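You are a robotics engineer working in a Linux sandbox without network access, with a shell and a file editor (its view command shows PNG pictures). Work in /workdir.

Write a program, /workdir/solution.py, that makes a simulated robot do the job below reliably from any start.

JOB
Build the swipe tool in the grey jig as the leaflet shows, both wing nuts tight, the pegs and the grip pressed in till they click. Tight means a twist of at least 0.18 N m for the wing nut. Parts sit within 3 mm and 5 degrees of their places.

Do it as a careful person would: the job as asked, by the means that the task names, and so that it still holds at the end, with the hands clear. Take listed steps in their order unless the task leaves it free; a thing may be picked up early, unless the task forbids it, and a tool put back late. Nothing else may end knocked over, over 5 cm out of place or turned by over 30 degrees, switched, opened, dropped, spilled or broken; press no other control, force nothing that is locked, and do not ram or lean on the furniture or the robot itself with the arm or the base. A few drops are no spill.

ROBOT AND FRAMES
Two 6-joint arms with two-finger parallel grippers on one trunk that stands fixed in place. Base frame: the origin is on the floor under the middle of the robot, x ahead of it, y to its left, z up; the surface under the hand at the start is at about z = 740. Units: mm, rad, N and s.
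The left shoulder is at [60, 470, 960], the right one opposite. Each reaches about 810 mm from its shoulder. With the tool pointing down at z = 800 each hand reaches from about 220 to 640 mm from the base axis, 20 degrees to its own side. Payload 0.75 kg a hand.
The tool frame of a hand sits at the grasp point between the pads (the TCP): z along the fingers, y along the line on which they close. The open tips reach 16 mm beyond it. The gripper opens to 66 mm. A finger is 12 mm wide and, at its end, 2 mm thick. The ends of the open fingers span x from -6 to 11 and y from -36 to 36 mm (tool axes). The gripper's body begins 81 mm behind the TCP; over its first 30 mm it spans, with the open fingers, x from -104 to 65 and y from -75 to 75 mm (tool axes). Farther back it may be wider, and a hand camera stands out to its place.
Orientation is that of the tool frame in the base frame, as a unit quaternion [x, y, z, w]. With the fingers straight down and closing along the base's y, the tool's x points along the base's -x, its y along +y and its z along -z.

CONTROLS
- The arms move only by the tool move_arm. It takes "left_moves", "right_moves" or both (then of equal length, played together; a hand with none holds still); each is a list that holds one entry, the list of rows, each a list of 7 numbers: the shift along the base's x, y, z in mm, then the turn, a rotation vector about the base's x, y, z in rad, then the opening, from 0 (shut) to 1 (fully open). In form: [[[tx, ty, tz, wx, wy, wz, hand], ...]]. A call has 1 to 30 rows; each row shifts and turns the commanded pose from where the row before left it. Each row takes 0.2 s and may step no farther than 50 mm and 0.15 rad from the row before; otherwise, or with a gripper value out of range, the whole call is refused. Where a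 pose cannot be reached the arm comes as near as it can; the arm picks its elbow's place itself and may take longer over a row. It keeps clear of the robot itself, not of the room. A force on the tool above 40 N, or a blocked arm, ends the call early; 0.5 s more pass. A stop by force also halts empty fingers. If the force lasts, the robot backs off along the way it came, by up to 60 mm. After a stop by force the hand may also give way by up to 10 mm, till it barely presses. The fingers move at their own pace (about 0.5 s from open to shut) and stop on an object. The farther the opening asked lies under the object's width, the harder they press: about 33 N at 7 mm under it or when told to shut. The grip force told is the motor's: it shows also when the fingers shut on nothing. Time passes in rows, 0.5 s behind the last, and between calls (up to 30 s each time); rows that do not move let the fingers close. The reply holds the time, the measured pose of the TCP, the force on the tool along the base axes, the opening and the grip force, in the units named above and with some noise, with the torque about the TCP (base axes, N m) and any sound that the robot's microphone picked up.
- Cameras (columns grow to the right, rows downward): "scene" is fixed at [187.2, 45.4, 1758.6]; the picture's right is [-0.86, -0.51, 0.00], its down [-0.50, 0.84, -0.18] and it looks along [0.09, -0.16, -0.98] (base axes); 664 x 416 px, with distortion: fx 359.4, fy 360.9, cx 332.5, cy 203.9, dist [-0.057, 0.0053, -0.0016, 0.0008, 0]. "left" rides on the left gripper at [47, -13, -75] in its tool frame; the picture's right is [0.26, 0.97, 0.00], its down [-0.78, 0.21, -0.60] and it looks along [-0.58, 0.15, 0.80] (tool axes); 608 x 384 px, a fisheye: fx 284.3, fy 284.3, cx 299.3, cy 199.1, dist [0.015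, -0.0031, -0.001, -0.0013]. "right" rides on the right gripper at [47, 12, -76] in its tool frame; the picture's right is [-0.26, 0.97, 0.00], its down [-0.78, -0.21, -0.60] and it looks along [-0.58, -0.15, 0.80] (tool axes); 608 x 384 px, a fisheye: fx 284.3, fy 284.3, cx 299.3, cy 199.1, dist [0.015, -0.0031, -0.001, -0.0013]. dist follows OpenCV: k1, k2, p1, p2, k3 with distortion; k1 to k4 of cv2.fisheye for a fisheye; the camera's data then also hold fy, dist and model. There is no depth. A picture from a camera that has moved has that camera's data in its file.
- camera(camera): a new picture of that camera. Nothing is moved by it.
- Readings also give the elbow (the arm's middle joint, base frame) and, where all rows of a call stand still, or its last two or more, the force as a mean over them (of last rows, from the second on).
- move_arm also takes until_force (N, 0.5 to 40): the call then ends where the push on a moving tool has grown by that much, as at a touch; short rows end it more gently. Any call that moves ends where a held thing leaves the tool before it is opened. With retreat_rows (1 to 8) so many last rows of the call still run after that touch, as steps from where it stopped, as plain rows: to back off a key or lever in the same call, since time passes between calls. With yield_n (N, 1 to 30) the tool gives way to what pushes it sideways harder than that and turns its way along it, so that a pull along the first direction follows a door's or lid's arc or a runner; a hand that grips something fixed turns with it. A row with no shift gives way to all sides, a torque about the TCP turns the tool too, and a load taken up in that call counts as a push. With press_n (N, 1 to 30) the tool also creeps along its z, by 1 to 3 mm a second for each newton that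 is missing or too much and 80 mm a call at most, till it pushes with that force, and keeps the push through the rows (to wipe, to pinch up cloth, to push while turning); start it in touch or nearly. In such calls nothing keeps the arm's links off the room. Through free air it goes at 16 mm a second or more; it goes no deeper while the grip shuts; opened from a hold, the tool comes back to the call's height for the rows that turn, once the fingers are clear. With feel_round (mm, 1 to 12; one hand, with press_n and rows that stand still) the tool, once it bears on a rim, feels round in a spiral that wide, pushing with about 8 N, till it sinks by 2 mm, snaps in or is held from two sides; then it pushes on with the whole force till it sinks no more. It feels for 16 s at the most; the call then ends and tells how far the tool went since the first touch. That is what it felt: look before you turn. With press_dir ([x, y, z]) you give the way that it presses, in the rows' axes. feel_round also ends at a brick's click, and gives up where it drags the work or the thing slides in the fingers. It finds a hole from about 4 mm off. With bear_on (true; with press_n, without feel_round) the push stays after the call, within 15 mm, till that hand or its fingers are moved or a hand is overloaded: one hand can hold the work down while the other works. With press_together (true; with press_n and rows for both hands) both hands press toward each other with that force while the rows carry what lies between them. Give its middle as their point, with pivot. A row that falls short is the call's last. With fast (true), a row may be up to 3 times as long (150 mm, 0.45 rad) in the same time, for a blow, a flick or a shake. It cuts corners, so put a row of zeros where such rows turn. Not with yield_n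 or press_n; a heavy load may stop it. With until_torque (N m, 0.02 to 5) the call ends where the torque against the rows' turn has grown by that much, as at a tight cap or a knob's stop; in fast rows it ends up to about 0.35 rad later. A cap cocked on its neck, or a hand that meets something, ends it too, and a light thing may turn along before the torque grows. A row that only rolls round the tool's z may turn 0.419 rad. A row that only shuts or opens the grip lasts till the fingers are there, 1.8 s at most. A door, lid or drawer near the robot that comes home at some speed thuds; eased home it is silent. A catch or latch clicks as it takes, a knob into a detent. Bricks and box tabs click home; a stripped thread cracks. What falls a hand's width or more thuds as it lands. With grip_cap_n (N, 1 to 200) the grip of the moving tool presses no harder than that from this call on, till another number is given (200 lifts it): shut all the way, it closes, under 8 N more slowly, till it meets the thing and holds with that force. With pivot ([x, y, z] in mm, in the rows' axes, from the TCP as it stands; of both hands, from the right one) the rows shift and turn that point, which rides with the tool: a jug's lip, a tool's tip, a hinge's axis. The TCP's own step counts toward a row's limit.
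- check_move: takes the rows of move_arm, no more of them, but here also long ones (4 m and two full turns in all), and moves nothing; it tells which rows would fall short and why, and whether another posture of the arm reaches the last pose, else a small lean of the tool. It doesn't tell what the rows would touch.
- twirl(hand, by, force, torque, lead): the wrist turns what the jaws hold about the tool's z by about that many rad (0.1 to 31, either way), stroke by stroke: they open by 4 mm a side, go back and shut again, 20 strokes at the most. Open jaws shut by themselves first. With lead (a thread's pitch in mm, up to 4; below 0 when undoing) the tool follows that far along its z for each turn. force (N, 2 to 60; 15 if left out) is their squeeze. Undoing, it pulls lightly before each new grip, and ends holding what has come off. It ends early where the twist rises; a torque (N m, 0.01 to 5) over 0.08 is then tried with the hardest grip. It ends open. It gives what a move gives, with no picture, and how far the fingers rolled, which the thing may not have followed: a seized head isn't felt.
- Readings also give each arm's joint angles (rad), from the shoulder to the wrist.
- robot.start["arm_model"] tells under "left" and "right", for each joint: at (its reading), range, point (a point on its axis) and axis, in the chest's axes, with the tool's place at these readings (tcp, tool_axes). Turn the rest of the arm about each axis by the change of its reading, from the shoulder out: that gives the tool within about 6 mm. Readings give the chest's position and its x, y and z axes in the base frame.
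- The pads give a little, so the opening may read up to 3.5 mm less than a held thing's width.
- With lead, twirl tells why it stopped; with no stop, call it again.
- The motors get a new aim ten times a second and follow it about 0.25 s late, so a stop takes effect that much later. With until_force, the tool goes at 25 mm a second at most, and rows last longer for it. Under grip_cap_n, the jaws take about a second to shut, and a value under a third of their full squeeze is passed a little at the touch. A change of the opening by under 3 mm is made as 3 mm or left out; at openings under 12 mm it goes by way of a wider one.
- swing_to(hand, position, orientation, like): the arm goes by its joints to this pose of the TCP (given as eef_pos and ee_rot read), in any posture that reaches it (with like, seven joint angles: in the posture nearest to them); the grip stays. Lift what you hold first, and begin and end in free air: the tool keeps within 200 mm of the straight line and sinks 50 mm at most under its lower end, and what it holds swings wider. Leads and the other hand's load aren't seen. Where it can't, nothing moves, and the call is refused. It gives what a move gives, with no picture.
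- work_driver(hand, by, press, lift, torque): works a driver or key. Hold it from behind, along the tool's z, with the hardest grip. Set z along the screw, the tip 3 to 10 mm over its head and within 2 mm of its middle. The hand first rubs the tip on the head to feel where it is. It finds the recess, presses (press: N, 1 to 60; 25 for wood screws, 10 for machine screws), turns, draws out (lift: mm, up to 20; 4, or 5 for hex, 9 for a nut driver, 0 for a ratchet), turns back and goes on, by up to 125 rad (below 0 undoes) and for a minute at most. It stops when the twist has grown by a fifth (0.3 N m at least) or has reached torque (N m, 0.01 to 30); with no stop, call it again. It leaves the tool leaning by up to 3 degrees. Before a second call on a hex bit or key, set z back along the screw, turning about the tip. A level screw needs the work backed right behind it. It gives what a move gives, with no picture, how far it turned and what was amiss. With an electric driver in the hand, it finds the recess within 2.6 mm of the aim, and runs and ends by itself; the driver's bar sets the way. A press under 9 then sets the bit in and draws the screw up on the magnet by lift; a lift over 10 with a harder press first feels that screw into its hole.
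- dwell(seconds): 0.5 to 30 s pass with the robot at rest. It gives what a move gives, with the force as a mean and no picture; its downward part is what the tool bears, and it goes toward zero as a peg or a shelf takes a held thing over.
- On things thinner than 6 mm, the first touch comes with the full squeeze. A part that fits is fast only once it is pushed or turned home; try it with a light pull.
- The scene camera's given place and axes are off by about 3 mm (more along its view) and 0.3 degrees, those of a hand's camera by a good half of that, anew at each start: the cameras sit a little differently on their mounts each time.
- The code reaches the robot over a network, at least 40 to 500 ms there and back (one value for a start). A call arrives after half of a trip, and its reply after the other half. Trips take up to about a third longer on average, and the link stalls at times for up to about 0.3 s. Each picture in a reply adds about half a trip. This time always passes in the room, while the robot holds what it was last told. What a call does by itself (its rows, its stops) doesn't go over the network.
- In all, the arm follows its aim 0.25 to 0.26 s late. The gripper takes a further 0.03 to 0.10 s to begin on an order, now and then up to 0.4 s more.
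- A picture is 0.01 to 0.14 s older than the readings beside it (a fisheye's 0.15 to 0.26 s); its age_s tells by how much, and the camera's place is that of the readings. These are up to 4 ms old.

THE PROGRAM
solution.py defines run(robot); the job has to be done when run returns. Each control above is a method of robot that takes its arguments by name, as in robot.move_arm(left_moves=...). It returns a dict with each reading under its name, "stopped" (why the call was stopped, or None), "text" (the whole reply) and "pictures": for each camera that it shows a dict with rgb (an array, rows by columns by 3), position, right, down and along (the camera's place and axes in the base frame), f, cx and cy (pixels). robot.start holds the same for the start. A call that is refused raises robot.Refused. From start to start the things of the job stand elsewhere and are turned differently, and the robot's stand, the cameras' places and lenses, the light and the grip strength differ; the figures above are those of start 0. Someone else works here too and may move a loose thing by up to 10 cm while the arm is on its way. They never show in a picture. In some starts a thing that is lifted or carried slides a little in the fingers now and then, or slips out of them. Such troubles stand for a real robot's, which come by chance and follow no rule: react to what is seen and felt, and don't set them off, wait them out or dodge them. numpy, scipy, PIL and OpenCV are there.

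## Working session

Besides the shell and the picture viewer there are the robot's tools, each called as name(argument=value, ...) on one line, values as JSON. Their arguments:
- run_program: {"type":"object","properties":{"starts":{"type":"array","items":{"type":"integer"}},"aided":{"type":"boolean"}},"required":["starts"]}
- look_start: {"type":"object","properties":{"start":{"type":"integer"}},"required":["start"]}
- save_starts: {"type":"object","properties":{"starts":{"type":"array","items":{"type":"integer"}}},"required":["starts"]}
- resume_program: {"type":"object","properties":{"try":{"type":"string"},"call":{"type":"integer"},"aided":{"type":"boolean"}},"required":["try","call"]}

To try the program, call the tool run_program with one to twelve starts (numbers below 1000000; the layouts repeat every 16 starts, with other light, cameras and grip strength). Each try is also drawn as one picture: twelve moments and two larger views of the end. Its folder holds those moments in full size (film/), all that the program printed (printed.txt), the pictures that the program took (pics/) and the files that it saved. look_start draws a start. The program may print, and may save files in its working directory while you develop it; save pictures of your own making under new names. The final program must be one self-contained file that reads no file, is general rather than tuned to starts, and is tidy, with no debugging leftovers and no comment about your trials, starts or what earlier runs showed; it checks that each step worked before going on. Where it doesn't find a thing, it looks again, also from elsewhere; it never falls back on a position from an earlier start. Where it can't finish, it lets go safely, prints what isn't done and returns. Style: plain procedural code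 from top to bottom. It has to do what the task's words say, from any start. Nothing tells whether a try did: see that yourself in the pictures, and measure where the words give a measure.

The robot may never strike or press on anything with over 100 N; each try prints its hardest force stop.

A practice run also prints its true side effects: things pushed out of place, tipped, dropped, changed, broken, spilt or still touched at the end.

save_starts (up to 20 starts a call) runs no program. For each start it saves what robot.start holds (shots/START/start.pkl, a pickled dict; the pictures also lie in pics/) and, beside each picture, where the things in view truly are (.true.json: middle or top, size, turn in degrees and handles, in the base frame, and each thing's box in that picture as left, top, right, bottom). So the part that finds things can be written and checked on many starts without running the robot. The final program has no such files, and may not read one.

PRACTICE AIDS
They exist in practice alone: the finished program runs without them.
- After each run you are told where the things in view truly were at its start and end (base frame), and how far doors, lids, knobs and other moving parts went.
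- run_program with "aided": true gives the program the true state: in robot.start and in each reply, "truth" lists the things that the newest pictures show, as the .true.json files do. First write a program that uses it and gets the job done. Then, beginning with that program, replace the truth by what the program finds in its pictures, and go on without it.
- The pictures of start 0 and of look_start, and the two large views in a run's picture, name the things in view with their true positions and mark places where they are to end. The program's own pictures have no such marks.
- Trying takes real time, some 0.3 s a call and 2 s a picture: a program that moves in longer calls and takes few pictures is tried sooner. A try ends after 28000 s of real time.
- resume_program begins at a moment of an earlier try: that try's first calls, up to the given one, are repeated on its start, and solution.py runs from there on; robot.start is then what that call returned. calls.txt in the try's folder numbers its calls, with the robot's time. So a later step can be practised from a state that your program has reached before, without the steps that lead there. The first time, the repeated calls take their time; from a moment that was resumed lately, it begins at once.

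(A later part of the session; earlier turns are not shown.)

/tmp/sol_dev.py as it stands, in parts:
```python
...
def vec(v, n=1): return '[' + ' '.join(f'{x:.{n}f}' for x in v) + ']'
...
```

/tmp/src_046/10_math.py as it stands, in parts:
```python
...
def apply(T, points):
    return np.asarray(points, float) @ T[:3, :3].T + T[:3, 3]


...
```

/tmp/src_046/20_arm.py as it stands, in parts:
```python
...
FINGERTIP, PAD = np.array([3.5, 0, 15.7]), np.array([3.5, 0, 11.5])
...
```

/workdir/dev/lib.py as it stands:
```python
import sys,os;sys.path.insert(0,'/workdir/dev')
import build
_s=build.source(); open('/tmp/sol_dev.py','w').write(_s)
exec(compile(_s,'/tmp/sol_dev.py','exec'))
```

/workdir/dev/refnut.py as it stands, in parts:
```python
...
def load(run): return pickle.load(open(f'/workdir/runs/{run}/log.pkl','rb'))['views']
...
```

```bash
cd /workdir && echo "### 141"; awk '/#399 v103/{f=1} f' runs/047_start141/debug.txt | grep -v 'checkpoint\|felt' | cut -c1-170 | head -60; echo "### 130"; awk '/#377 v101/{f=1} f' runs/047_start130/debug.txt | grep -v 'checkpoint\|felt\|push [0-9] \|push 1' | cut -c1-170 | head -110
```

```text
### 141
#399 v103   hover share 0.79 match 0.26  [0.0 0.1 -0.1 -0.0 -0.1 0.1] true[-0 -1 0] tilt 9
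   at grasp [-0.77  0.08 -3.04  0.24  0.11 -0.08]
   width 12.6 of 14
   restart in drive [0.8 -1.6 0.5 2.0 1.1 -0.5]
   upright [0.1 0.9 1.4 -2.4 -1.1 0.3] 0:[-1.3 0.3 0.7]4 0:[-0.8 0.4 1.0]2 0:[0.1 0.5 1.7]-11
     push 4 [0.5 0.4 0.6] [10 -9 4] 
     push 8 [0.4 0.5 0.7] [14 -13 8] 
     push 12 [0.4 0.5 0.7] [14 -12 9] 
     push 16 [-0.2 1.1 0.5] [4 -2 11] 
     push 20 [-0.3 1.2 0.5] [14 -13 12] 
     push 24 [-1.1 1.8 0.1] [8 -9 14] 
     push 28 [-1.2 2.0 0.1] [17 -18 14] 
     push 32 [-1.3 2.6 0.3] [18 -17 16] 
     push 36 [-1.3 2.6 0.3] [6 -8 17] 
     push 40 [-2.9 5.3 -4.1] [23 -21 18] 
   restart in drive [-4.4 5.7 -28.2 2.5 2.7 -0.0]
#426 v106 locate peg r [-3 -76 16] n 3 belief 1.99 (0.30 3.8 0.94) moved [2 -4 -4] tilt 7 true[-0 -0 1] tilt 8
#426 v106 == first peg [-1 -80 12] engaged h 1.1 fast
#432 v107   hover share 0.83 match 0.30  [0.0 0.1 0.1 -0.2 0.1 -0.1] true[-0 -0 1] tilt 8
   at grasp [-1.53  0.68 -1.83  0.32  0.25 -0.21]
   width 12.3 of 14
   restart in drive [-4.3 3.4 -7.3 3.3 2.9 0.1]
   upright [-2.5 3.3 2.3 -3.5 -3.1 -0.2] 0:[-3.8 0.4 5.8]5 0:[-3.8 0.4 3.0]5 0:[-2.8 0.4 2.7]4
     push 4 [-2.0 2.8 1.0] [-14 15 4] 
     push 8 [-1.6 2.3 0.8] [10 -9 8] 
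     push 12 [-1.8 2.4 0.9] [15 -13 9] 
     push 16 [-2.1 2.9 0.9] [16 -16 11] 
     push 20 [-2.1 2.9 0.9] [15 -15 12] 
     push 24 [-2.5 3.1 0.9] [4 -5 14] 
     push 28 [-2.5 3.1 0.9] [4 -4 13] 
     push 32 [-3.8 4.8 -1.6] [18 -18 16] 
     push 36 [-5.4 6.6 -5.9] [19 -18 17] 
Trying again: stopped in row 2 (left hand): the force on the tool passed its limit at 40 N (the readings are from after the stop).
#463 v110 locate peg r [-8 -72 33] n 3 belief 1.34 (0.16 2.7 0.61) moved [7 -9 -21] tilt 176 true[-0 0 -5] tilt 4
#469 v113 locate peg r [-8 -72 33] n 6 belief 1.44 (0.17 4.0 0.64) moved [7 -9 -21] tilt 176 true[-0 0 -5] tilt 4
#469 v113 == first peg [-1 -81 12] loose  fast
#477 v116 locate peg l [-1 -81 12] n 3 belief 1.59 (0.24 3.0 0.83) moved [0 0 0] tilt 5 true[-1 0 1] tilt 4
#477 v116 plan l cost 1.7  lean 45>40 at [0 0 14] final
#483 v117   hover share 0.50 match 0.22  [-0.4 0.4 0.0 0.2 0.1 0.1] true[-0 -0 1] tilt 4
   at grasp [-1.46  0.76 -1.55  0.46  0.36  0.04]
   width 12.3 of 14
#489 v118   hand 0.66 0.22 1.2  [0.9 0.1 0.6 0.2 1.4 0.1]  true[-0 -1 1] tilt 4
#492 v119   hand 0.77 0.22 1.4 SLID [4.2 1.9 6.9 -1.4 15.0 -0.5]  true[-1 4 4] tilt 1
Trying again: the left arm falls short.
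   put [-2.7   0.22 -4.46  0.19  0.69 -0.17]
#521 v122 locate peg l [-102 62 5] n 3 belief 0.33 (0.08 1.1 0.30) moved [4 -6 4] tilt 14 true[-1 -8 -8] tilt 90
#545 v134 locate peg l [-100 46 -2] n 3 belief 2.83 (0.34 5.7 0.89) moved [0 0 -0] tilt 91 true[-0 -1 0] tilt 90
#545 v134 == first peg [-100 47 -2] loose  
#552 v137 locate peg r [-100 47 -2] n 3 belief 2.33 (0.31 4.4 0.92) moved [-0 0 0] tilt 89 true[-0 -1 -0] tilt 90
#552 v137 plan r cost 2.8  lean 29>60 at [0 0 14] final
#558 v138   hover share 0.87 match 0.39  [-0.2 -0.1 -0.6 0.2 0.0 0.4] true[0 -1 1] tilt 90
   at grasp [ 0.04 -0.11  0.47  0.05 -0.29 -0.26]
   width 12.3 of 14
#566 v139   hand 0.93 0.39 2.9  [-0.1 -0.2 0.2 0.0 -0.2 -0.0] cal true[-1 -1 1] tilt 90
#568 v140   hand 0.93 0.25 1.9  [0.1 -0.1 -0.2 0.0 0.2 -0.1]  true[-0 0 0] tilt 1
#572 v141   hand 0.94 0.33 2.4  [0.1 -0.1 -0.5 -0.0 0.5 0.0]  true[-1 -0 1] tilt 0
#590 v141   over (0, 0) err 0.6 [1.1 1.8 14.0] tilt 0.3 yaw 10.2 F [-6 -7 14] true[-0 -0 1] tilt 1
#598 v142   hand 0.89 0.26 1.9  [-0.0 -0.1 -0.3 0.0 0.5 -0.1]  true[-0 0 1] tilt 2
#601 v143   hand 0.98 0.36 2.7  [0.1 -0.1 -0.9 -0.0 1.5 0.1]  true[-0 -0 0] tilt 1
#623 v143   over (0, 0) err 0.4 [0.6 0.5 9.7] tilt 0.1 yaw 10.0 F [1 0 3] true[-0 0 0] tilt 1
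### 130
#377 v101   hover share 0.83 match 0.28  [-0.1 -0.1 0.0 0.0 -0.2 0.1] true[-0 -0 -0] tilt 8
   at grasp [ 0.34  0.18  1.39 -0.27 -0.27 -0.3 ]
   width 12.4 of 16.7
   upright [0.2 1.5 4.1 -0.9 0.1 0.4] 0:[0.7 0.7 5.6]4 0:[0.7 0.7 5.7]7 0:[0.7 1.0 4.0]2
     push 20 [0.4 -2.7 0.8] [-1 1 11] 
     push 24 [0.6 -2.7 0.4] [-8 -4 15] 
     push 28 [0.5 -2.7 -0.3] [-8 -5 18] 
     push 32 [0.7 -2.6 -0.7] [16 9 24] 
     push 36 [0.7 -2.3 -0.9] [17 10 27] 
#403 v104 locate peg r [1 -84 14] n 3 belief 1.95 (0.29 3.7 0.86) moved [0 0 -2] tilt 6 true[-1 0 0] tilt 6
#403 v104 == first peg [1 -84 12] engaged h 0.7 fast
#408 v105   hover share 0.91 match 0.22  [-0.1 0.1 0.2 -0.0 0.3 -0.2] true[-0 0 0] tilt 6
   at grasp [ 0.39 -0.33  0.82 -0.28 -0.05  0.19]
   width 12.4 of 16.0
   upright [0.2 0.7 2.3 -0.7 0.2 0.0] 0:[0.3 0.5 1.8]-10 0:[0.4 0.3 2.0]-9 0:[0.4 0.3 2.3]-8
     push 20 [-2.0 0.5 0.8] [-9 -6 7] 
     push 24 [-1.8 0.6 0.6] [1 1 13] 
     push 28 [-1.7 0.6 0.5] [5 3 16] 
     push 32 [-1.8 0.7 0.4] [-9 -6 19] 
     push 36 [-1.5 0.6 0.3] [3 1 22] 
     push 40 [-1.3 0.7 0.1] [13 9 27] 
#437 v108 locate peg r [0 -80 21] n 3 belief 1.98 (0.28 3.8 0.91) moved [-0 -0 -3] tilt 6 true[-1 0 1] tilt 6
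#437 v108 == first peg [0 -80 18] loose  fast
#437 v108 plan r cost 11.1 loose lean 10>10 at [1 -2 2] stage [-100 -62 10]
#441 v109   hover share 0.91 match 0.34  [-0.1 -0.1 0.1 0.3 -0.3 -0.0] true[-1 1 0] tilt 6
   at grasp [ 1.08  0.73  2.74 -0.18 -0.18 -0.01]
   width 12.7 of 16.2
   put [ 2.15  1.76  4.74 -0.05 -0.68  0.41]
#466 v112 locate peg r [-98 -60 14] n 3 belief 2.40 (0.36 4.6 0.96) moved [-3 -1 -3] tilt 1 true[0 1 1] tilt 1
#466 v112 == first peg [-101 -62 11] loose  
#466 v112 plan r cost 0.5  lean 26>25 at [0 0 14] final
#470 v113   hover share 0.77 match 0.21  [-0.1 -0.0 -0.1 -0.1 -0.5 0.1] true[0 1 1] tilt 1
   at grasp [ 0.12 -1.07 -4.07 -0.33 -0.24 -0.02]
   width 12.7 of 14
#475 v114   hand 0.70 0.19 1.3  [-0.0 0.0 0.4 -0.0 0.3 -0.0] cal true[-0 0 0] tilt 0
#477 v115   hand 0.83 0.22 1.5  [0.0 -0.2 0.6 0.0 0.8 0.1] cal true[0 1 1] tilt 1
#481 v116   hand 0.89 0.22 1.5  [0.1 -0.3 0.3 0.1 0.6 0.1] cal true[-0 0 -0] tilt 1
#483 v116   over (0, 0) err 0.5 [0.2 0.1 9.4] tilt 0.3 yaw 9.8 F [-5 -4 4] true[0 -0 1] tilt 1
     push 20 [-0.5 0.6 5.4] [-2 -1 23] 
     push 24 [-0.7 0.6 4.5] [7 4 25] 
     push 28 [-0.9 0.7 2.4] [13 9 31] 
#496 v116   over release err 0.0 [-1.5 -0.2 4.0] tilt 0.4 yaw 9.9 F [6 5 -2] true[-0 -0 3] tilt 0
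#505 v119 locate peg r [-1 -82 15] n 3 belief 1.85 (0.27 3.5 0.86) moved [1 0 3] tilt 0 true[-1 1 0] tilt 0
#505 v119 == first peg [-1 -82 18] loose  
#505 v119 plan r cost 0.8  lean 30>30 at [0 0 14] final
#510 v120   hover share 0.83 match 0.32  [-0.1 -0.0 -0.1 0.1 0.1 0.2] true[-1 1 0] tilt 0
   at grasp [ 0.11 -0.82 -1.26 -0.02 -0.24 -0.01]
   width 12.4 of 14
#517 v121   hand 0.97 0.24 1.4  [-0.2 -0.0 0.3 0.2 -0.8 0.1] cal true[-0 1 1] tilt 1
#519 v122   hand 0.94 0.29 1.6  [-0.1 -0.0 0.3 0.1 -0.8 0.0] cal true[-0 0 1] tilt 0
#521 v123   hand 0.94 0.30 1.7  [-0.0 -0.0 0.3 0.1 -0.5 0.1] cal true[-1 0 -0] tilt 1
#525 v123   over (0, 0) err 0.5 [0.4 -0.0 9.8] tilt 0.3 yaw 60.0 F [-4 -1 3] true[-0 1 0] tilt 0
     push 20 [0.9 -0.9 5.0] [8 4 22] 
     push 24 [0.1 -1.6 1.9] [1 1 24] 
     push 28 [0.1 -1.6 1.7] [-6 -3 32] 
     push 32 [0.0 -1.7 1.3] [-6 -3 34] 
#541 v123   over release err 0.0 [0.1 -1.6 2.6] tilt 0.5 yaw 59.5 F [2 -0 -1] true[0 1 4] tilt 0
#550 v126 locate peg r [0 -83 14] n 3 belief 1.28 (0.18 2.4 0.87) moved [3 2 8] tilt 7 true[-0 0 0] tilt 8
#556 v129 locate peg r [0 -83 14] n 6 belief 1.39 (0.20 3.7 0.86) moved [3 2 8] tilt 7 true[-0 0 1] tilt 8
#556 v129 == first peg [3 -81 21] loose  fast
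#556 v129 plan r cost 0.6  lean 23>30 at [0 0 14] final
#561 v130   hover share 0.98 match 0.35  [-0.5 -0.2 0.2 -0.3 0.2 0.0] true[0 0 0] tilt 8
   at grasp [ 0.73 -0.37 -3.16  0.05 -0.11 -0.05]
   width 12.7 of 14
#568 v131   hand 0.95 0.23 1.5  [0.1 0.0 0.1 -0.2 -0.4 -0.1] cal true[-0 -0 0] tilt 9
#571 v132   hand 0.86 0.20 1.2  [0.1 -0.0 0.3 -0.0 -0.7 -0.0] cal true[-1 0 -0] tilt 0
#574 v133   hand 0.72 0.19 1.2  [0.1 0.1 0.2 -0.1 -0.7 -0.0] cal true[-1 -0 1] tilt 0
#582 v133   over (0, 0) err 0.6 [0.5 0.5 11.4] tilt 0.1 yaw 60.0 F [-1 0 3] true[-0 0 1] tilt 0
#590 v134   hand 0.67 0.20 1.2  [0.0 -0.1 0.6 0.1 -0.4 0.1] cal true[-1 0 1] tilt 0
#593 v135   hand 0.80 0.18 1.1  [0.1 0.0 0.2 -0.0 -0.7 -0.0] cal true[-0 0 1] tilt 0
#595 v135   over (0, 0) err 0.1 [1.1 0.4 11.3] tilt 0.4 yaw 60.2 F [-4 -2 3] true[-1 0 1] tilt 0
#603 v136   hand 0.83 0.21 1.3  [0.0 0.0 0.3 -0.0 -0.8 -0.0] cal true[-0 -0 0] tilt 0
#607 v137   hand 0.83 0.19 1.2  [0.0 0.1 0.2 -0.1 -0.9 -0.0] cal true[-1 0 0] tilt 0
#619 v137   over (0.8, 0) err 0.3 [0.9 1.4 11.5] tilt 0.1 yaw 59.8 F [3 1 2] true[-1 0 1] tilt 0
#628 v138   hand 0.86 0.21 1.2  [0.0 0.0 0.4 -0.0 -0.7 0.0] cal true[-0 -0 0] tilt 1
#630 v139   hand 0.80 0.18 1.1  [0.1 0.1 0.2 -0.1 -0.8 -0.0] cal true[-0 1 0] tilt 0
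#636 v139   over (-0.8, 0) err 0.4 [0.8 -0.2 9.9] tilt 0.0 yaw 59.8 F [-8 -3 3] true[-0 -0 0] tilt 0
#644 v140   hand 0.86 0.21 1.2  [0.0 0.0 0.4 -0.1 -0.9 -0.0] cal true[-0 0 0] tilt 0
#647 v141   hand 0.89 0.20 1.2  [-0.0 0.0 0.4 -0.1 -0.8 -0.0] cal true[-0 -0 1] tilt 0
#651 v141   over (0, 0.7) err 0.5 [0.5 -0.2 11.9] tilt 0.1 yaw 59.9 F [-5 -2 3] true[-0 -0 0] tilt 0
#660 v142   hand 0.80 0.20 1.2  [0.1 0.0 0.3 -0.0 -0.5 0.0] cal true[-1 0 1] tilt 0
#664 v143   hand 0.74 0.22 1.5  [-0.0 -0.1 0.4 -0.1 -0.5 -0.0] cal true[-0 0 1] tilt 0
#670 v143   over (0, -0.7) err 0.6 [1.0 0.9 10.9] tilt 0.2 yaw 60.1 F [-3 -0 4] true[-1 -0 1] tilt 0
#680 v144   hand 0.86 0.23 1.4  [-0.1 -0.3 0.2 0.1 -0.9 -0.0] cal true[-0 0 1] tilt 0
#683 v145   hand 0.81 0.18 1.1  [0.1 0.0 0.3 0.0 -0.7 0.0] cal true[-0 0 1] tilt 0
#687 v145   over (0, 0) err 0.2 [1.2 0.6 11.3] tilt 0.2 yaw 59.9 F [-3 -2 3] true[0 0 1] tilt 0
#696 v146   hand 0.83 0.19 1.2  [0.0 0.1 0.2 -0.0 -1.2 -0.0] cal true[-1 -0 1] tilt 0
#699 v147   hand 0.77 0.22 1.3  [-0.1 -0.1 0.5 0.0 -0.5 0.0] cal true[-0 0 1] tilt 1
#707 v147   over (1.6, 0) err 0.2 [0.6 1.9 11.8] tilt 0.1 yaw 60.1 F [-2 -1 4] true[-0 -0 1] tilt 0
#718 v148   hand 0.69 0.21 1.2  [0.1 0.0 0.2 -0.0 -0.8 0.0] cal true[-0 1 0] tilt 1
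#721 v149   hand 0.83 0.21 1.3  [0.1 0.0 0.2 -0.0 -0.8 0.0] cal true[-1 0 1] tilt 0
#723 v149   over (-1.6, 0) err 0.4 [1.5 -0.7 11.6] tilt 0.2 yaw 59.9 F [-6 -1 3] true[-0 0 0] tilt 0
Trying again: the first peg does not go in.
   put [ 4.58  1.62  6.25  0.17 -1.13  0.28]
#755 v152 locate peg r [-116 -169 4] n 3 belief 0.77 (0.09 1.5 0.59) moved [4 -7 -12] tilt 72 true[-8 10 28] tilt 15
#761 v155 locate peg r [-116 -169 4] n 6 belief 0.61 (0.09 1.6 0.56) moved [21 8 -6] tilt 69 true[-27 -4 21] tilt 15
#785 v167 locate peg r [-204 -190 -1] n 3 belief 0.44 (0.07 0.8 0.51) moved [-3 -9 -1] tilt 4 true[84 31 22] tilt 15
#791 v170 locate peg r [167 -111 -4] n 3 belief 1.04 (0.13 2.0 0.60) moved [0 -0 1] tilt 74 true[-291 -51 22] tilt 15
#793 v171 locate peg r [167 -111 -4] n 4 belief 1.07 (0.13 2.4 0.61) moved [0 -0 1] tilt 75 true[-291 -52 22] tilt 15
#799 v174 locate peg r [-13 -104 10] n 3 belief 0.55 (0.07 1.1 0.51) moved [9 4 -3] tilt 68 true[-116 -67 12] tilt 15
#799 v174 == first peg [167 -111 -3] loose  
#799 v174 plan r cost 30.3 loose lean 50>52 at [-8 13 13] stage [-70 -62 -2]
#803 v175   hover share 0.61 match 0.15 MOVED [-4.1 1.8 0.3 0.2 0.4 -0.0] true[-287 -53 21] tilt 15
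Trying again: the peg is not where it was.
#814 v178 locate peg r [167 -111 -3] n 3 belief 0.73 (0.11 1.7 0.64) moved [-0 -0 -0] tilt 76 true[-291 -51 22] tilt 15
#830 v186 locate peg r [-21 62 13] n 3 belief 0.67 (0.09 1.3 0.52) moved [2 3 -2] tilt 64 true[-106 -234 8] tilt 15
#836 v189 locate peg r [167 -110 -3] n 3 belief 0.86 (0.11 1.6 0.61) moved [3 6 6] tilt 67 true[-295 -60 16] tilt 15
#838 v190 locate peg r [167 -110 -3] n 4 belief 0.88 (0.11 1.9 0.58) moved [4 8 5] tilt 75 true[-295 -61 16] tilt 15
#844 v193 locate peg r [1 -95 9] n 3 belief 0.69 (0.08 1.3 0.59) moved [2 5 -0] tilt 100 true[-128 -76 8] tilt 15
#852 v196 locate peg l [23 80 -3] n 3 belief 0.13 (0.05 0.6 0.19) moved [-16 2 10] tilt 59 true[-133 -250 13] tilt 15
```

```bash
cd /workdir && cat > /tmp/t6.py <<'EOF'
import pickle,sys,glob,numpy as np
np.set_printoptions(precision=2,suppress=True,linewidth=200)
exec(open('/workdir/dev/lib.py').read())
L=pickle.load(open(glob.glob('/workdir/runs/'+sys.argv[1]+'*/log.pkl')[0],'rb'))
T=L['trace']; before=int(sys.argv[2]) if len(sys.argv)>2 else 6
for i,t in enumerate(T):
    if t['reply']['stopped']:
        for j in range(max(0,i-before),min(i+2,len(T))):
            u=T[j];r=u['reply'];a=u['arm']
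            print(j,a[0],len(u['rows']),'sum',vec(np.sum(u['rows'],0)[:3]),'op',round(u['rows'][0][6]*66,1),'w',r[a+'_width'],'tip',vec(apply(u['tool'],FINGERTIP)),'q',vec(u['reading'],2),'F',vec(r[a+'_wrist_force'],0),(r['stopped'] or '')[:60])
        print()
EOF
python3 /tmp/t6.py 047_start141 7 2>&1 | cut -c1-230 | head -50
```

```text
83 r 3 sum [0.0 0.0 -9.0] op 0.0 w 30.3 tip [448.7 -34.3 753.2] q [0.86 1.27 0.57 -0.05 1.33 -2.58] F [-5 -5 4] 
84 r 2 sum [-0.2 -0.3 -1.2] op 0.0 w 30.3 tip [448.9 -33.9 753.2] q [0.86 1.27 0.58 -0.05 1.33 -2.58] F [-7 -10 6] 
85 r 2 sum [-0.3 -0.3 -1.1] op 0.0 w 30.3 tip [449.0 -33.8 753.2] q [0.86 1.27 0.57 -0.05 1.33 -2.58] F [-12 -16 7] 
86 r 2 sum [-0.2 -0.2 -1.2] op 0.0 w 30.3 tip [449.0 -33.8 753.2] q [0.86 1.27 0.57 -0.05 1.33 -2.58] F [-2 -2 7] 
87 r 2 sum [-0.3 -0.3 -1.1] op 0.0 w 30.3 tip [449.1 -33.7 753.0] q [0.86 1.27 0.57 -0.05 1.33 -2.58] F [4 3 10] 
88 r 2 sum [-0.2 -0.3 -1.2] op 0.0 w 30.3 tip [449.1 -33.6 753.1] q [0.86 1.27 0.57 -0.05 1.33 -2.58] F [-0 -2 9] 
89 r 2 sum [0.0 0.0 2.0] op 0.0 w 30.3 tip [449.1 -33.6 753.1] q [0.86 1.27 0.57 -0.05 1.33 -2.58] F [-2 -3 8] 
90 r 3 sum [0.0 0.0 0.0] op 41.3 w 41.1 tip [449.4 -34.8 752.2] q [0.86 1.27 0.57 -0.05 1.33 -2.58] F [9 11 1] stopped in row 1 (right hand): the force on the tool passed 
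91 l 4 sum [0.0 0.0 0.0] op 66.0 w 66.0 tip [324.8 448.9 967.0] q [-0.09 -0.05 1.90 -0.01 1.32 -0.06] F [0 -0 -0] 

137 r 2 sum [-0.3 -0.2 -1.2] op 0.0 w 12.6 tip [552.1 -49.4 779.3] q [0.54 1.11 1.21 1.69 0.62 -2.17] F [-8 -5 10] 
138 r 2 sum [-2.4 -2.2 -8.2] op 0.0 w 12.6 tip [552.3 -49.4 779.0] q [0.54 1.11 1.21 1.69 0.62 -2.17] F [-3 -2 10] 
139 r 2 sum [-2.6 -2.3 -8.5] op 0.0 w 12.6 tip [552.2 -49.3 777.9] q [0.54 1.12 1.21 1.70 0.62 -2.17] F [-1 -1 14] 
140 r 2 sum [-2.7 -2.5 -9.3] op 0.0 w 12.6 tip [552.1 -49.3 777.0] q [0.54 1.12 1.21 1.70 0.62 -2.18] F [-2 -0 18] 
141 r 2 sum [-2.8 -2.4 -8.9] op 0.0 w 12.6 tip [552.0 -49.3 776.6] q [0.54 1.12 1.21 1.70 0.62 -2.19] F [-6 -2 24] 
142 r 2 sum [-2.9 -2.6 -8.4] op 0.0 w 12.6 tip [551.4 -49.7 773.3] q [0.54 1.12 1.21 1.70 0.62 -2.19] F [4 3 23] 
143 r 2 sum [-2.8 -2.5 -11.2] op 0.0 w 12.6 tip [551.7 -49.5 773.2] q [0.54 1.12 1.21 1.71 0.62 -2.19] F [-2 -0 32] 
144 r 2 sum [-2.9 -2.6 -7.9] op 0.0 w 12.6 tip [551.9 -49.2 772.9] q [0.54 1.13 1.21 1.71 0.62 -2.20] F [3 2 -0] stopped in row 2 (right hand): the force on the tool passed 
145 l 4 sum [0.0 0.0 0.0] op 66.0 w 66.0 tip [324.8 448.9 966.9] q [-0.09 -0.05 1.90 -0.01 1.32 -0.06] F [-0 0 -0] 

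334 l 2 sum [-2.7 2.7 -10.6] op 0.0 w 12.3 tip [548.7 -49.8 770.6] q [-0.81 1.41 0.36 -0.05 0.79 0.07] F [15 -13 9] 
335 l 2 sum [-2.8 2.7 -10.3] op 0.0 w 12.3 tip [548.3 -49.2 770.7] q [-0.81 1.40 0.38 -0.05 0.78 0.08] F [16 -16 11] 
336 l 2 sum [-2.6 2.6 -10.2] op 0.0 w 12.3 tip [548.3 -49.2 770.7] q [-0.81 1.40 0.38 -0.05 0.78 0.08] F [15 -15 12] 
337 l 2 sum [-2.8 2.7 -10.1] op 0.0 w 12.3 tip [547.9 -49.1 770.7] q [-0.81 1.39 0.40 -0.05 0.77 0.08] F [4 -5 14] 
338 l 2 sum [-2.7 3.0 -10.1] op 0.0 w 12.3 tip [547.9 -49.1 770.7] q [-0.81 1.39 0.40 -0.05 0.77 0.08] F [4 -4 13] 
339 l 2 sum [-2.8 3.3 -10.0] op 0.0 w 12.3 tip [546.6 -47.4 768.2] q [-0.81 1.39 0.41 -0.05 0.77 0.08] F [18 -18 16] 
340 l 2 sum [-3.4 3.7 -12.3] op 0.0 w 12.3 tip [545.1 -45.6 763.9] q [-0.81 1.38 0.44 -0.05 0.75 0.08] F [19 -18 17] 
341 l 2 sum [-3.9 4.1 -14.0] op 0.0 w 12.0 tip [545.0 -45.9 763.9] q [-0.81 1.37 0.45 -0.05 0.73 0.08] F [-7 7 1] stopped in row 2 (left hand): the force on the tool passed i
342 l 4 sum [0.0 0.0 0.0] op 0.0 w 12.0 tip [545.0 -45.9 764.0] q [-0.81 1.38 0.45 -0.05 0.73 0.08] F [-7 6 1] 

337 l 2 sum [-2.8 2.7 -10.1] op 0.0 w 12.3 tip [547.9 -49.1 770.7] q [-0.81 1.39 0.40 -0.05 0.77 0.08] F [4 -5 14] 
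338 l 2 sum [-2.7 3.0 -10.1] op 0.0 w 12.3 tip [547.9 -49.1 770.7] q [-0.81 1.39 0.40 -0.05 0.77 0.08] F [4 -4 13] 
339 l 2 sum [-2.8 3.3 -10.0] op 0.0 w 12.3 tip [546.6 -47.4 768.2] q [-0.81 1.39 0.41 -0.05 0.77 0.08] F [18 -18 16] 
340 l 2 sum [-3.4 3.7 -12.3] op 0.0 w 12.3 tip [545.1 -45.6 763.9] q [-0.81 1.38 0.44 -0.05 0.75 0.08] F [19 -18 17] 
341 l 2 sum [-3.9 4.1 -14.0] op 0.0 w 12.0 tip [545.0 -45.9 763.9] q [-0.81 1.37 0.45 -0.05 0.73 0.08] F [-7 7 1] stopped in row 2 (left hand): the force on the tool passed i
342 l 4 sum [0.0 0.0 0.0] op 0.0 w 12.0 tip [545.0 -45.9 764.0] q [-0.81 1.38 0.45 -0.05 0.73 0.08] F [-7 6 1] 
343 l 4 sum [3.3 0.8 48.3] op 0.0 w 12.0 tip [543.9 -43.7 789.9] q [-0.81 1.32 0.46 -0.05 0.78 0.07] F [8 -9 -9] 
344 l 21 sum [-96.8 138.0 -19.5] op 0.0 w 12.0 tip [543.1 -43.1 791.5] q [-0.81 1.32 0.46 -0.05 0.79 0.08] F [-10 10 0] stopped in row 3 (left hand): the force on the tool passed i
345 l 3 sum [0.0 0.0 0.0] op 23.0 w 23.1 tip [542.9 -43.0 791.5] q [-0.81 1.32 0.46 -0.05 0.79 0.08] F [-7 8 -0] 
```

```bash
cd /workdir && grep -l snapsnap runs/*/debug.txt; python3 - <<'EOF'
import pickle,glob,re
for f in sorted(glob.glob('/workdir/runs/04[56]*/log.pkl')):
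    L=pickle.load(open(f,'rb')); out=[]
    for i,t in enumerate(L['trace']):
        x=t['reply']['text']
        for m in re.findall(r'(?i)(?:sound|heard|microphone)[^\n]*',x): out.append((i,m[:70]))
    print(f[14:26],out)
EOF
```

```text
045_start114 [(1198, 'heard: snap'), (1341, 'heard: snap'), (1435, 'heard: snap')]
045_start115 [(1027, 'heard: snap'), (1105, 'heard: snap'), (1197, 'heard: snap')]
045_start117 [(1321, 'heard: snap'), (1401, 'heard: snap'), (1443, 'heard: snap')]
045_start122 [(1216, 'heard: snap'), (1293, 'heard: snap'), (1344, 'heard: snap')]
046_start134 [(1098, 'heard: snap'), (1145, 'heard: snap'), (1184, 'heard: snap')]
046_start135 [(1030, 'heard: snap'), (1110, 'heard: snap'), (1241, 'heard: snap'), (1246, 'heard: pop'), (1247, 'heard: snap')]
046_start137 [(1158, 'heard: snap'), (1199, 'heard: snap'), (1284, 'heard: snap')]
046_start140 [(1137, 'heard: snap'), (1212, 'heard: snap'), (1256, 'heard: snap')]
```

```bash
cd /workdir && cat > /tmp/t7.py <<'EOF'
import pickle,sys,glob,re,numpy as np
exec(open('/workdir/dev/lib.py').read())
L=pickle.load(open(glob.glob('/workdir/runs/'+sys.argv[1]+'*/log.pkl')[0],'rb'))
T=L['trace']
for j in range(int(sys.argv[2]),int(sys.argv[3])):
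    u=T[j];r=u['reply'];a=u['arm']
    print(j,a[0],len(u['rows']),'sum',vec(np.sum(u['rows'],0)[:3]),'op',round(u['rows'][0][6]*66,1),'w',r[a+'_width'],'tip',vec(apply(u['tool'],FINGERTIP)),'q2',vec(u['reading'][2:3],2),'F',vec(r[a+'_wrist_force'],0),re.findall(r'heard[^\n]*',r['text']),(r['stopped'] or '')[:60])
EOF
python3 /tmp/t7.py 046_start135 1238 1252; python3 - <<'EOF'
import pickle,glob,re,collections
for f in sorted(glob.glob('/workdir/runs/04[0-7]*/log.pkl')):
    try: L=pickle.load(open(f,'rb'))
    except Exception as e: continue
    out=[]
    for i,t in enumerate(L['trace']):
        for m in re.findall(r'heard: ([^\n]*)',t['reply']['text']): out.append(f'{i}:{m[:30]}')
    print(f[14:26],*out)
EOF
```

```text
1238 r 2 sum [-0.2 -0.3 -1.1] op 0.0 w 25.1 tip [400.2 -29.3 766.5] q2 [0.76] F [-10 -13 3] [] 
1239 r 2 sum [-1.7 -2.0 -5.7] op 0.0 w 25.1 tip [400.2 -29.4 763.0] q2 [0.76] F [-8 -9 2] [] 
1240 r 2 sum [-1.8 -2.0 -9.1] op 0.0 w 25.1 tip [400.2 -29.2 762.1] q2 [0.76] F [-1 -1 10] [] 
1241 r 2 sum [-1.9 -2.2 -6.5] op 0.0 w 25.1 tip [400.5 -29.1 761.1] q2 [0.76] F [7 8 15] ['heard: snap'] 
1242 r 2 sum [-2.0 -2.3 -6.6] op 0.0 w 25.1 tip [400.5 -29.1 761.1] q2 [0.76] F [3 3 20] [] 
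1243 r 2 sum [-2.1 -2.3 -5.5] op 0.0 w 24.7 tip [400.5 -29.0 761.0] q2 [0.77] F [1 1 24] [] 
1244 r 2 sum [-2.0 -2.4 -5.6] op 0.0 w 25.1 tip [400.5 -28.9 760.9] q2 [0.77] F [6 7 27] [] 
1245 r 2 sum [-2.2 -2.5 -5.5] op 0.0 w 25.1 tip [400.6 -28.9 760.8] q2 [0.77] F [11 12 32] [] 
1246 r 3 sum [16.5 18.3 49.5] op 0.0 w 25.1 tip [400.6 -29.3 761.3] q2 [0.78] F [10 14 -1] ['heard: pop'] 
1247 r 3 sum [0.0 0.0 0.0] op 36.1 w 35.7 tip [400.4 -29.8 760.3] q2 [0.79] F [9 11 -3] ['heard: snap'] 
1248 r 4 sum [1.0 -0.6 43.6] op 36.1 w 35.7 tip [400.6 -30.8 795.4] q2 [0.78] F [2 3 -6] [] 
1249 r 3 sum [0.0 0.0 0.0] op 66.0 w 65.7 tip [400.0 -30.1 797.0] q2 [0.78] F [0 2 -5] [] 
1250 r 21 sum [-3.9 -15.2 18.8] op 66.0 w 65.7 tip [393.1 -42.3 818.1] q2 [1.10] F [11 13 -5] [] 
1251 r 13 sum [-13.0 11.8 -18.8] op 66.0 w 65.7 tip [383.1 -29.5 815.2] q2 [0.93] F [-8 -12 1] [] 
040_start91/
041_start91/
042_start100 1097:snap 1203:snap 1240:snap
042_start106
042_start97/ 1031:snap 1091:snap 1131:snap
042_start98/ 1292:snap 1571:pop
043_start106
044_start106
045_start114 1198:snap 1341:snap 1435:snap
045_start115 1027:snap 1105:snap 1197:snap
045_start117 1321:snap 1401:snap 1443:snap
045_start122 1216:snap 1293:snap 1344:snap
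046_start134 1098:snap 1145:snap 1184:snap
046_start135 1030:snap 1110:snap 1241:snap 1246:pop 1247:snap
046_start137 1158:snap 1199:snap 1284:snap
046_start140 1137:snap 1212:snap 1256:snap
047_start130 124:snap
047_start141 142:snap 370:pop
```

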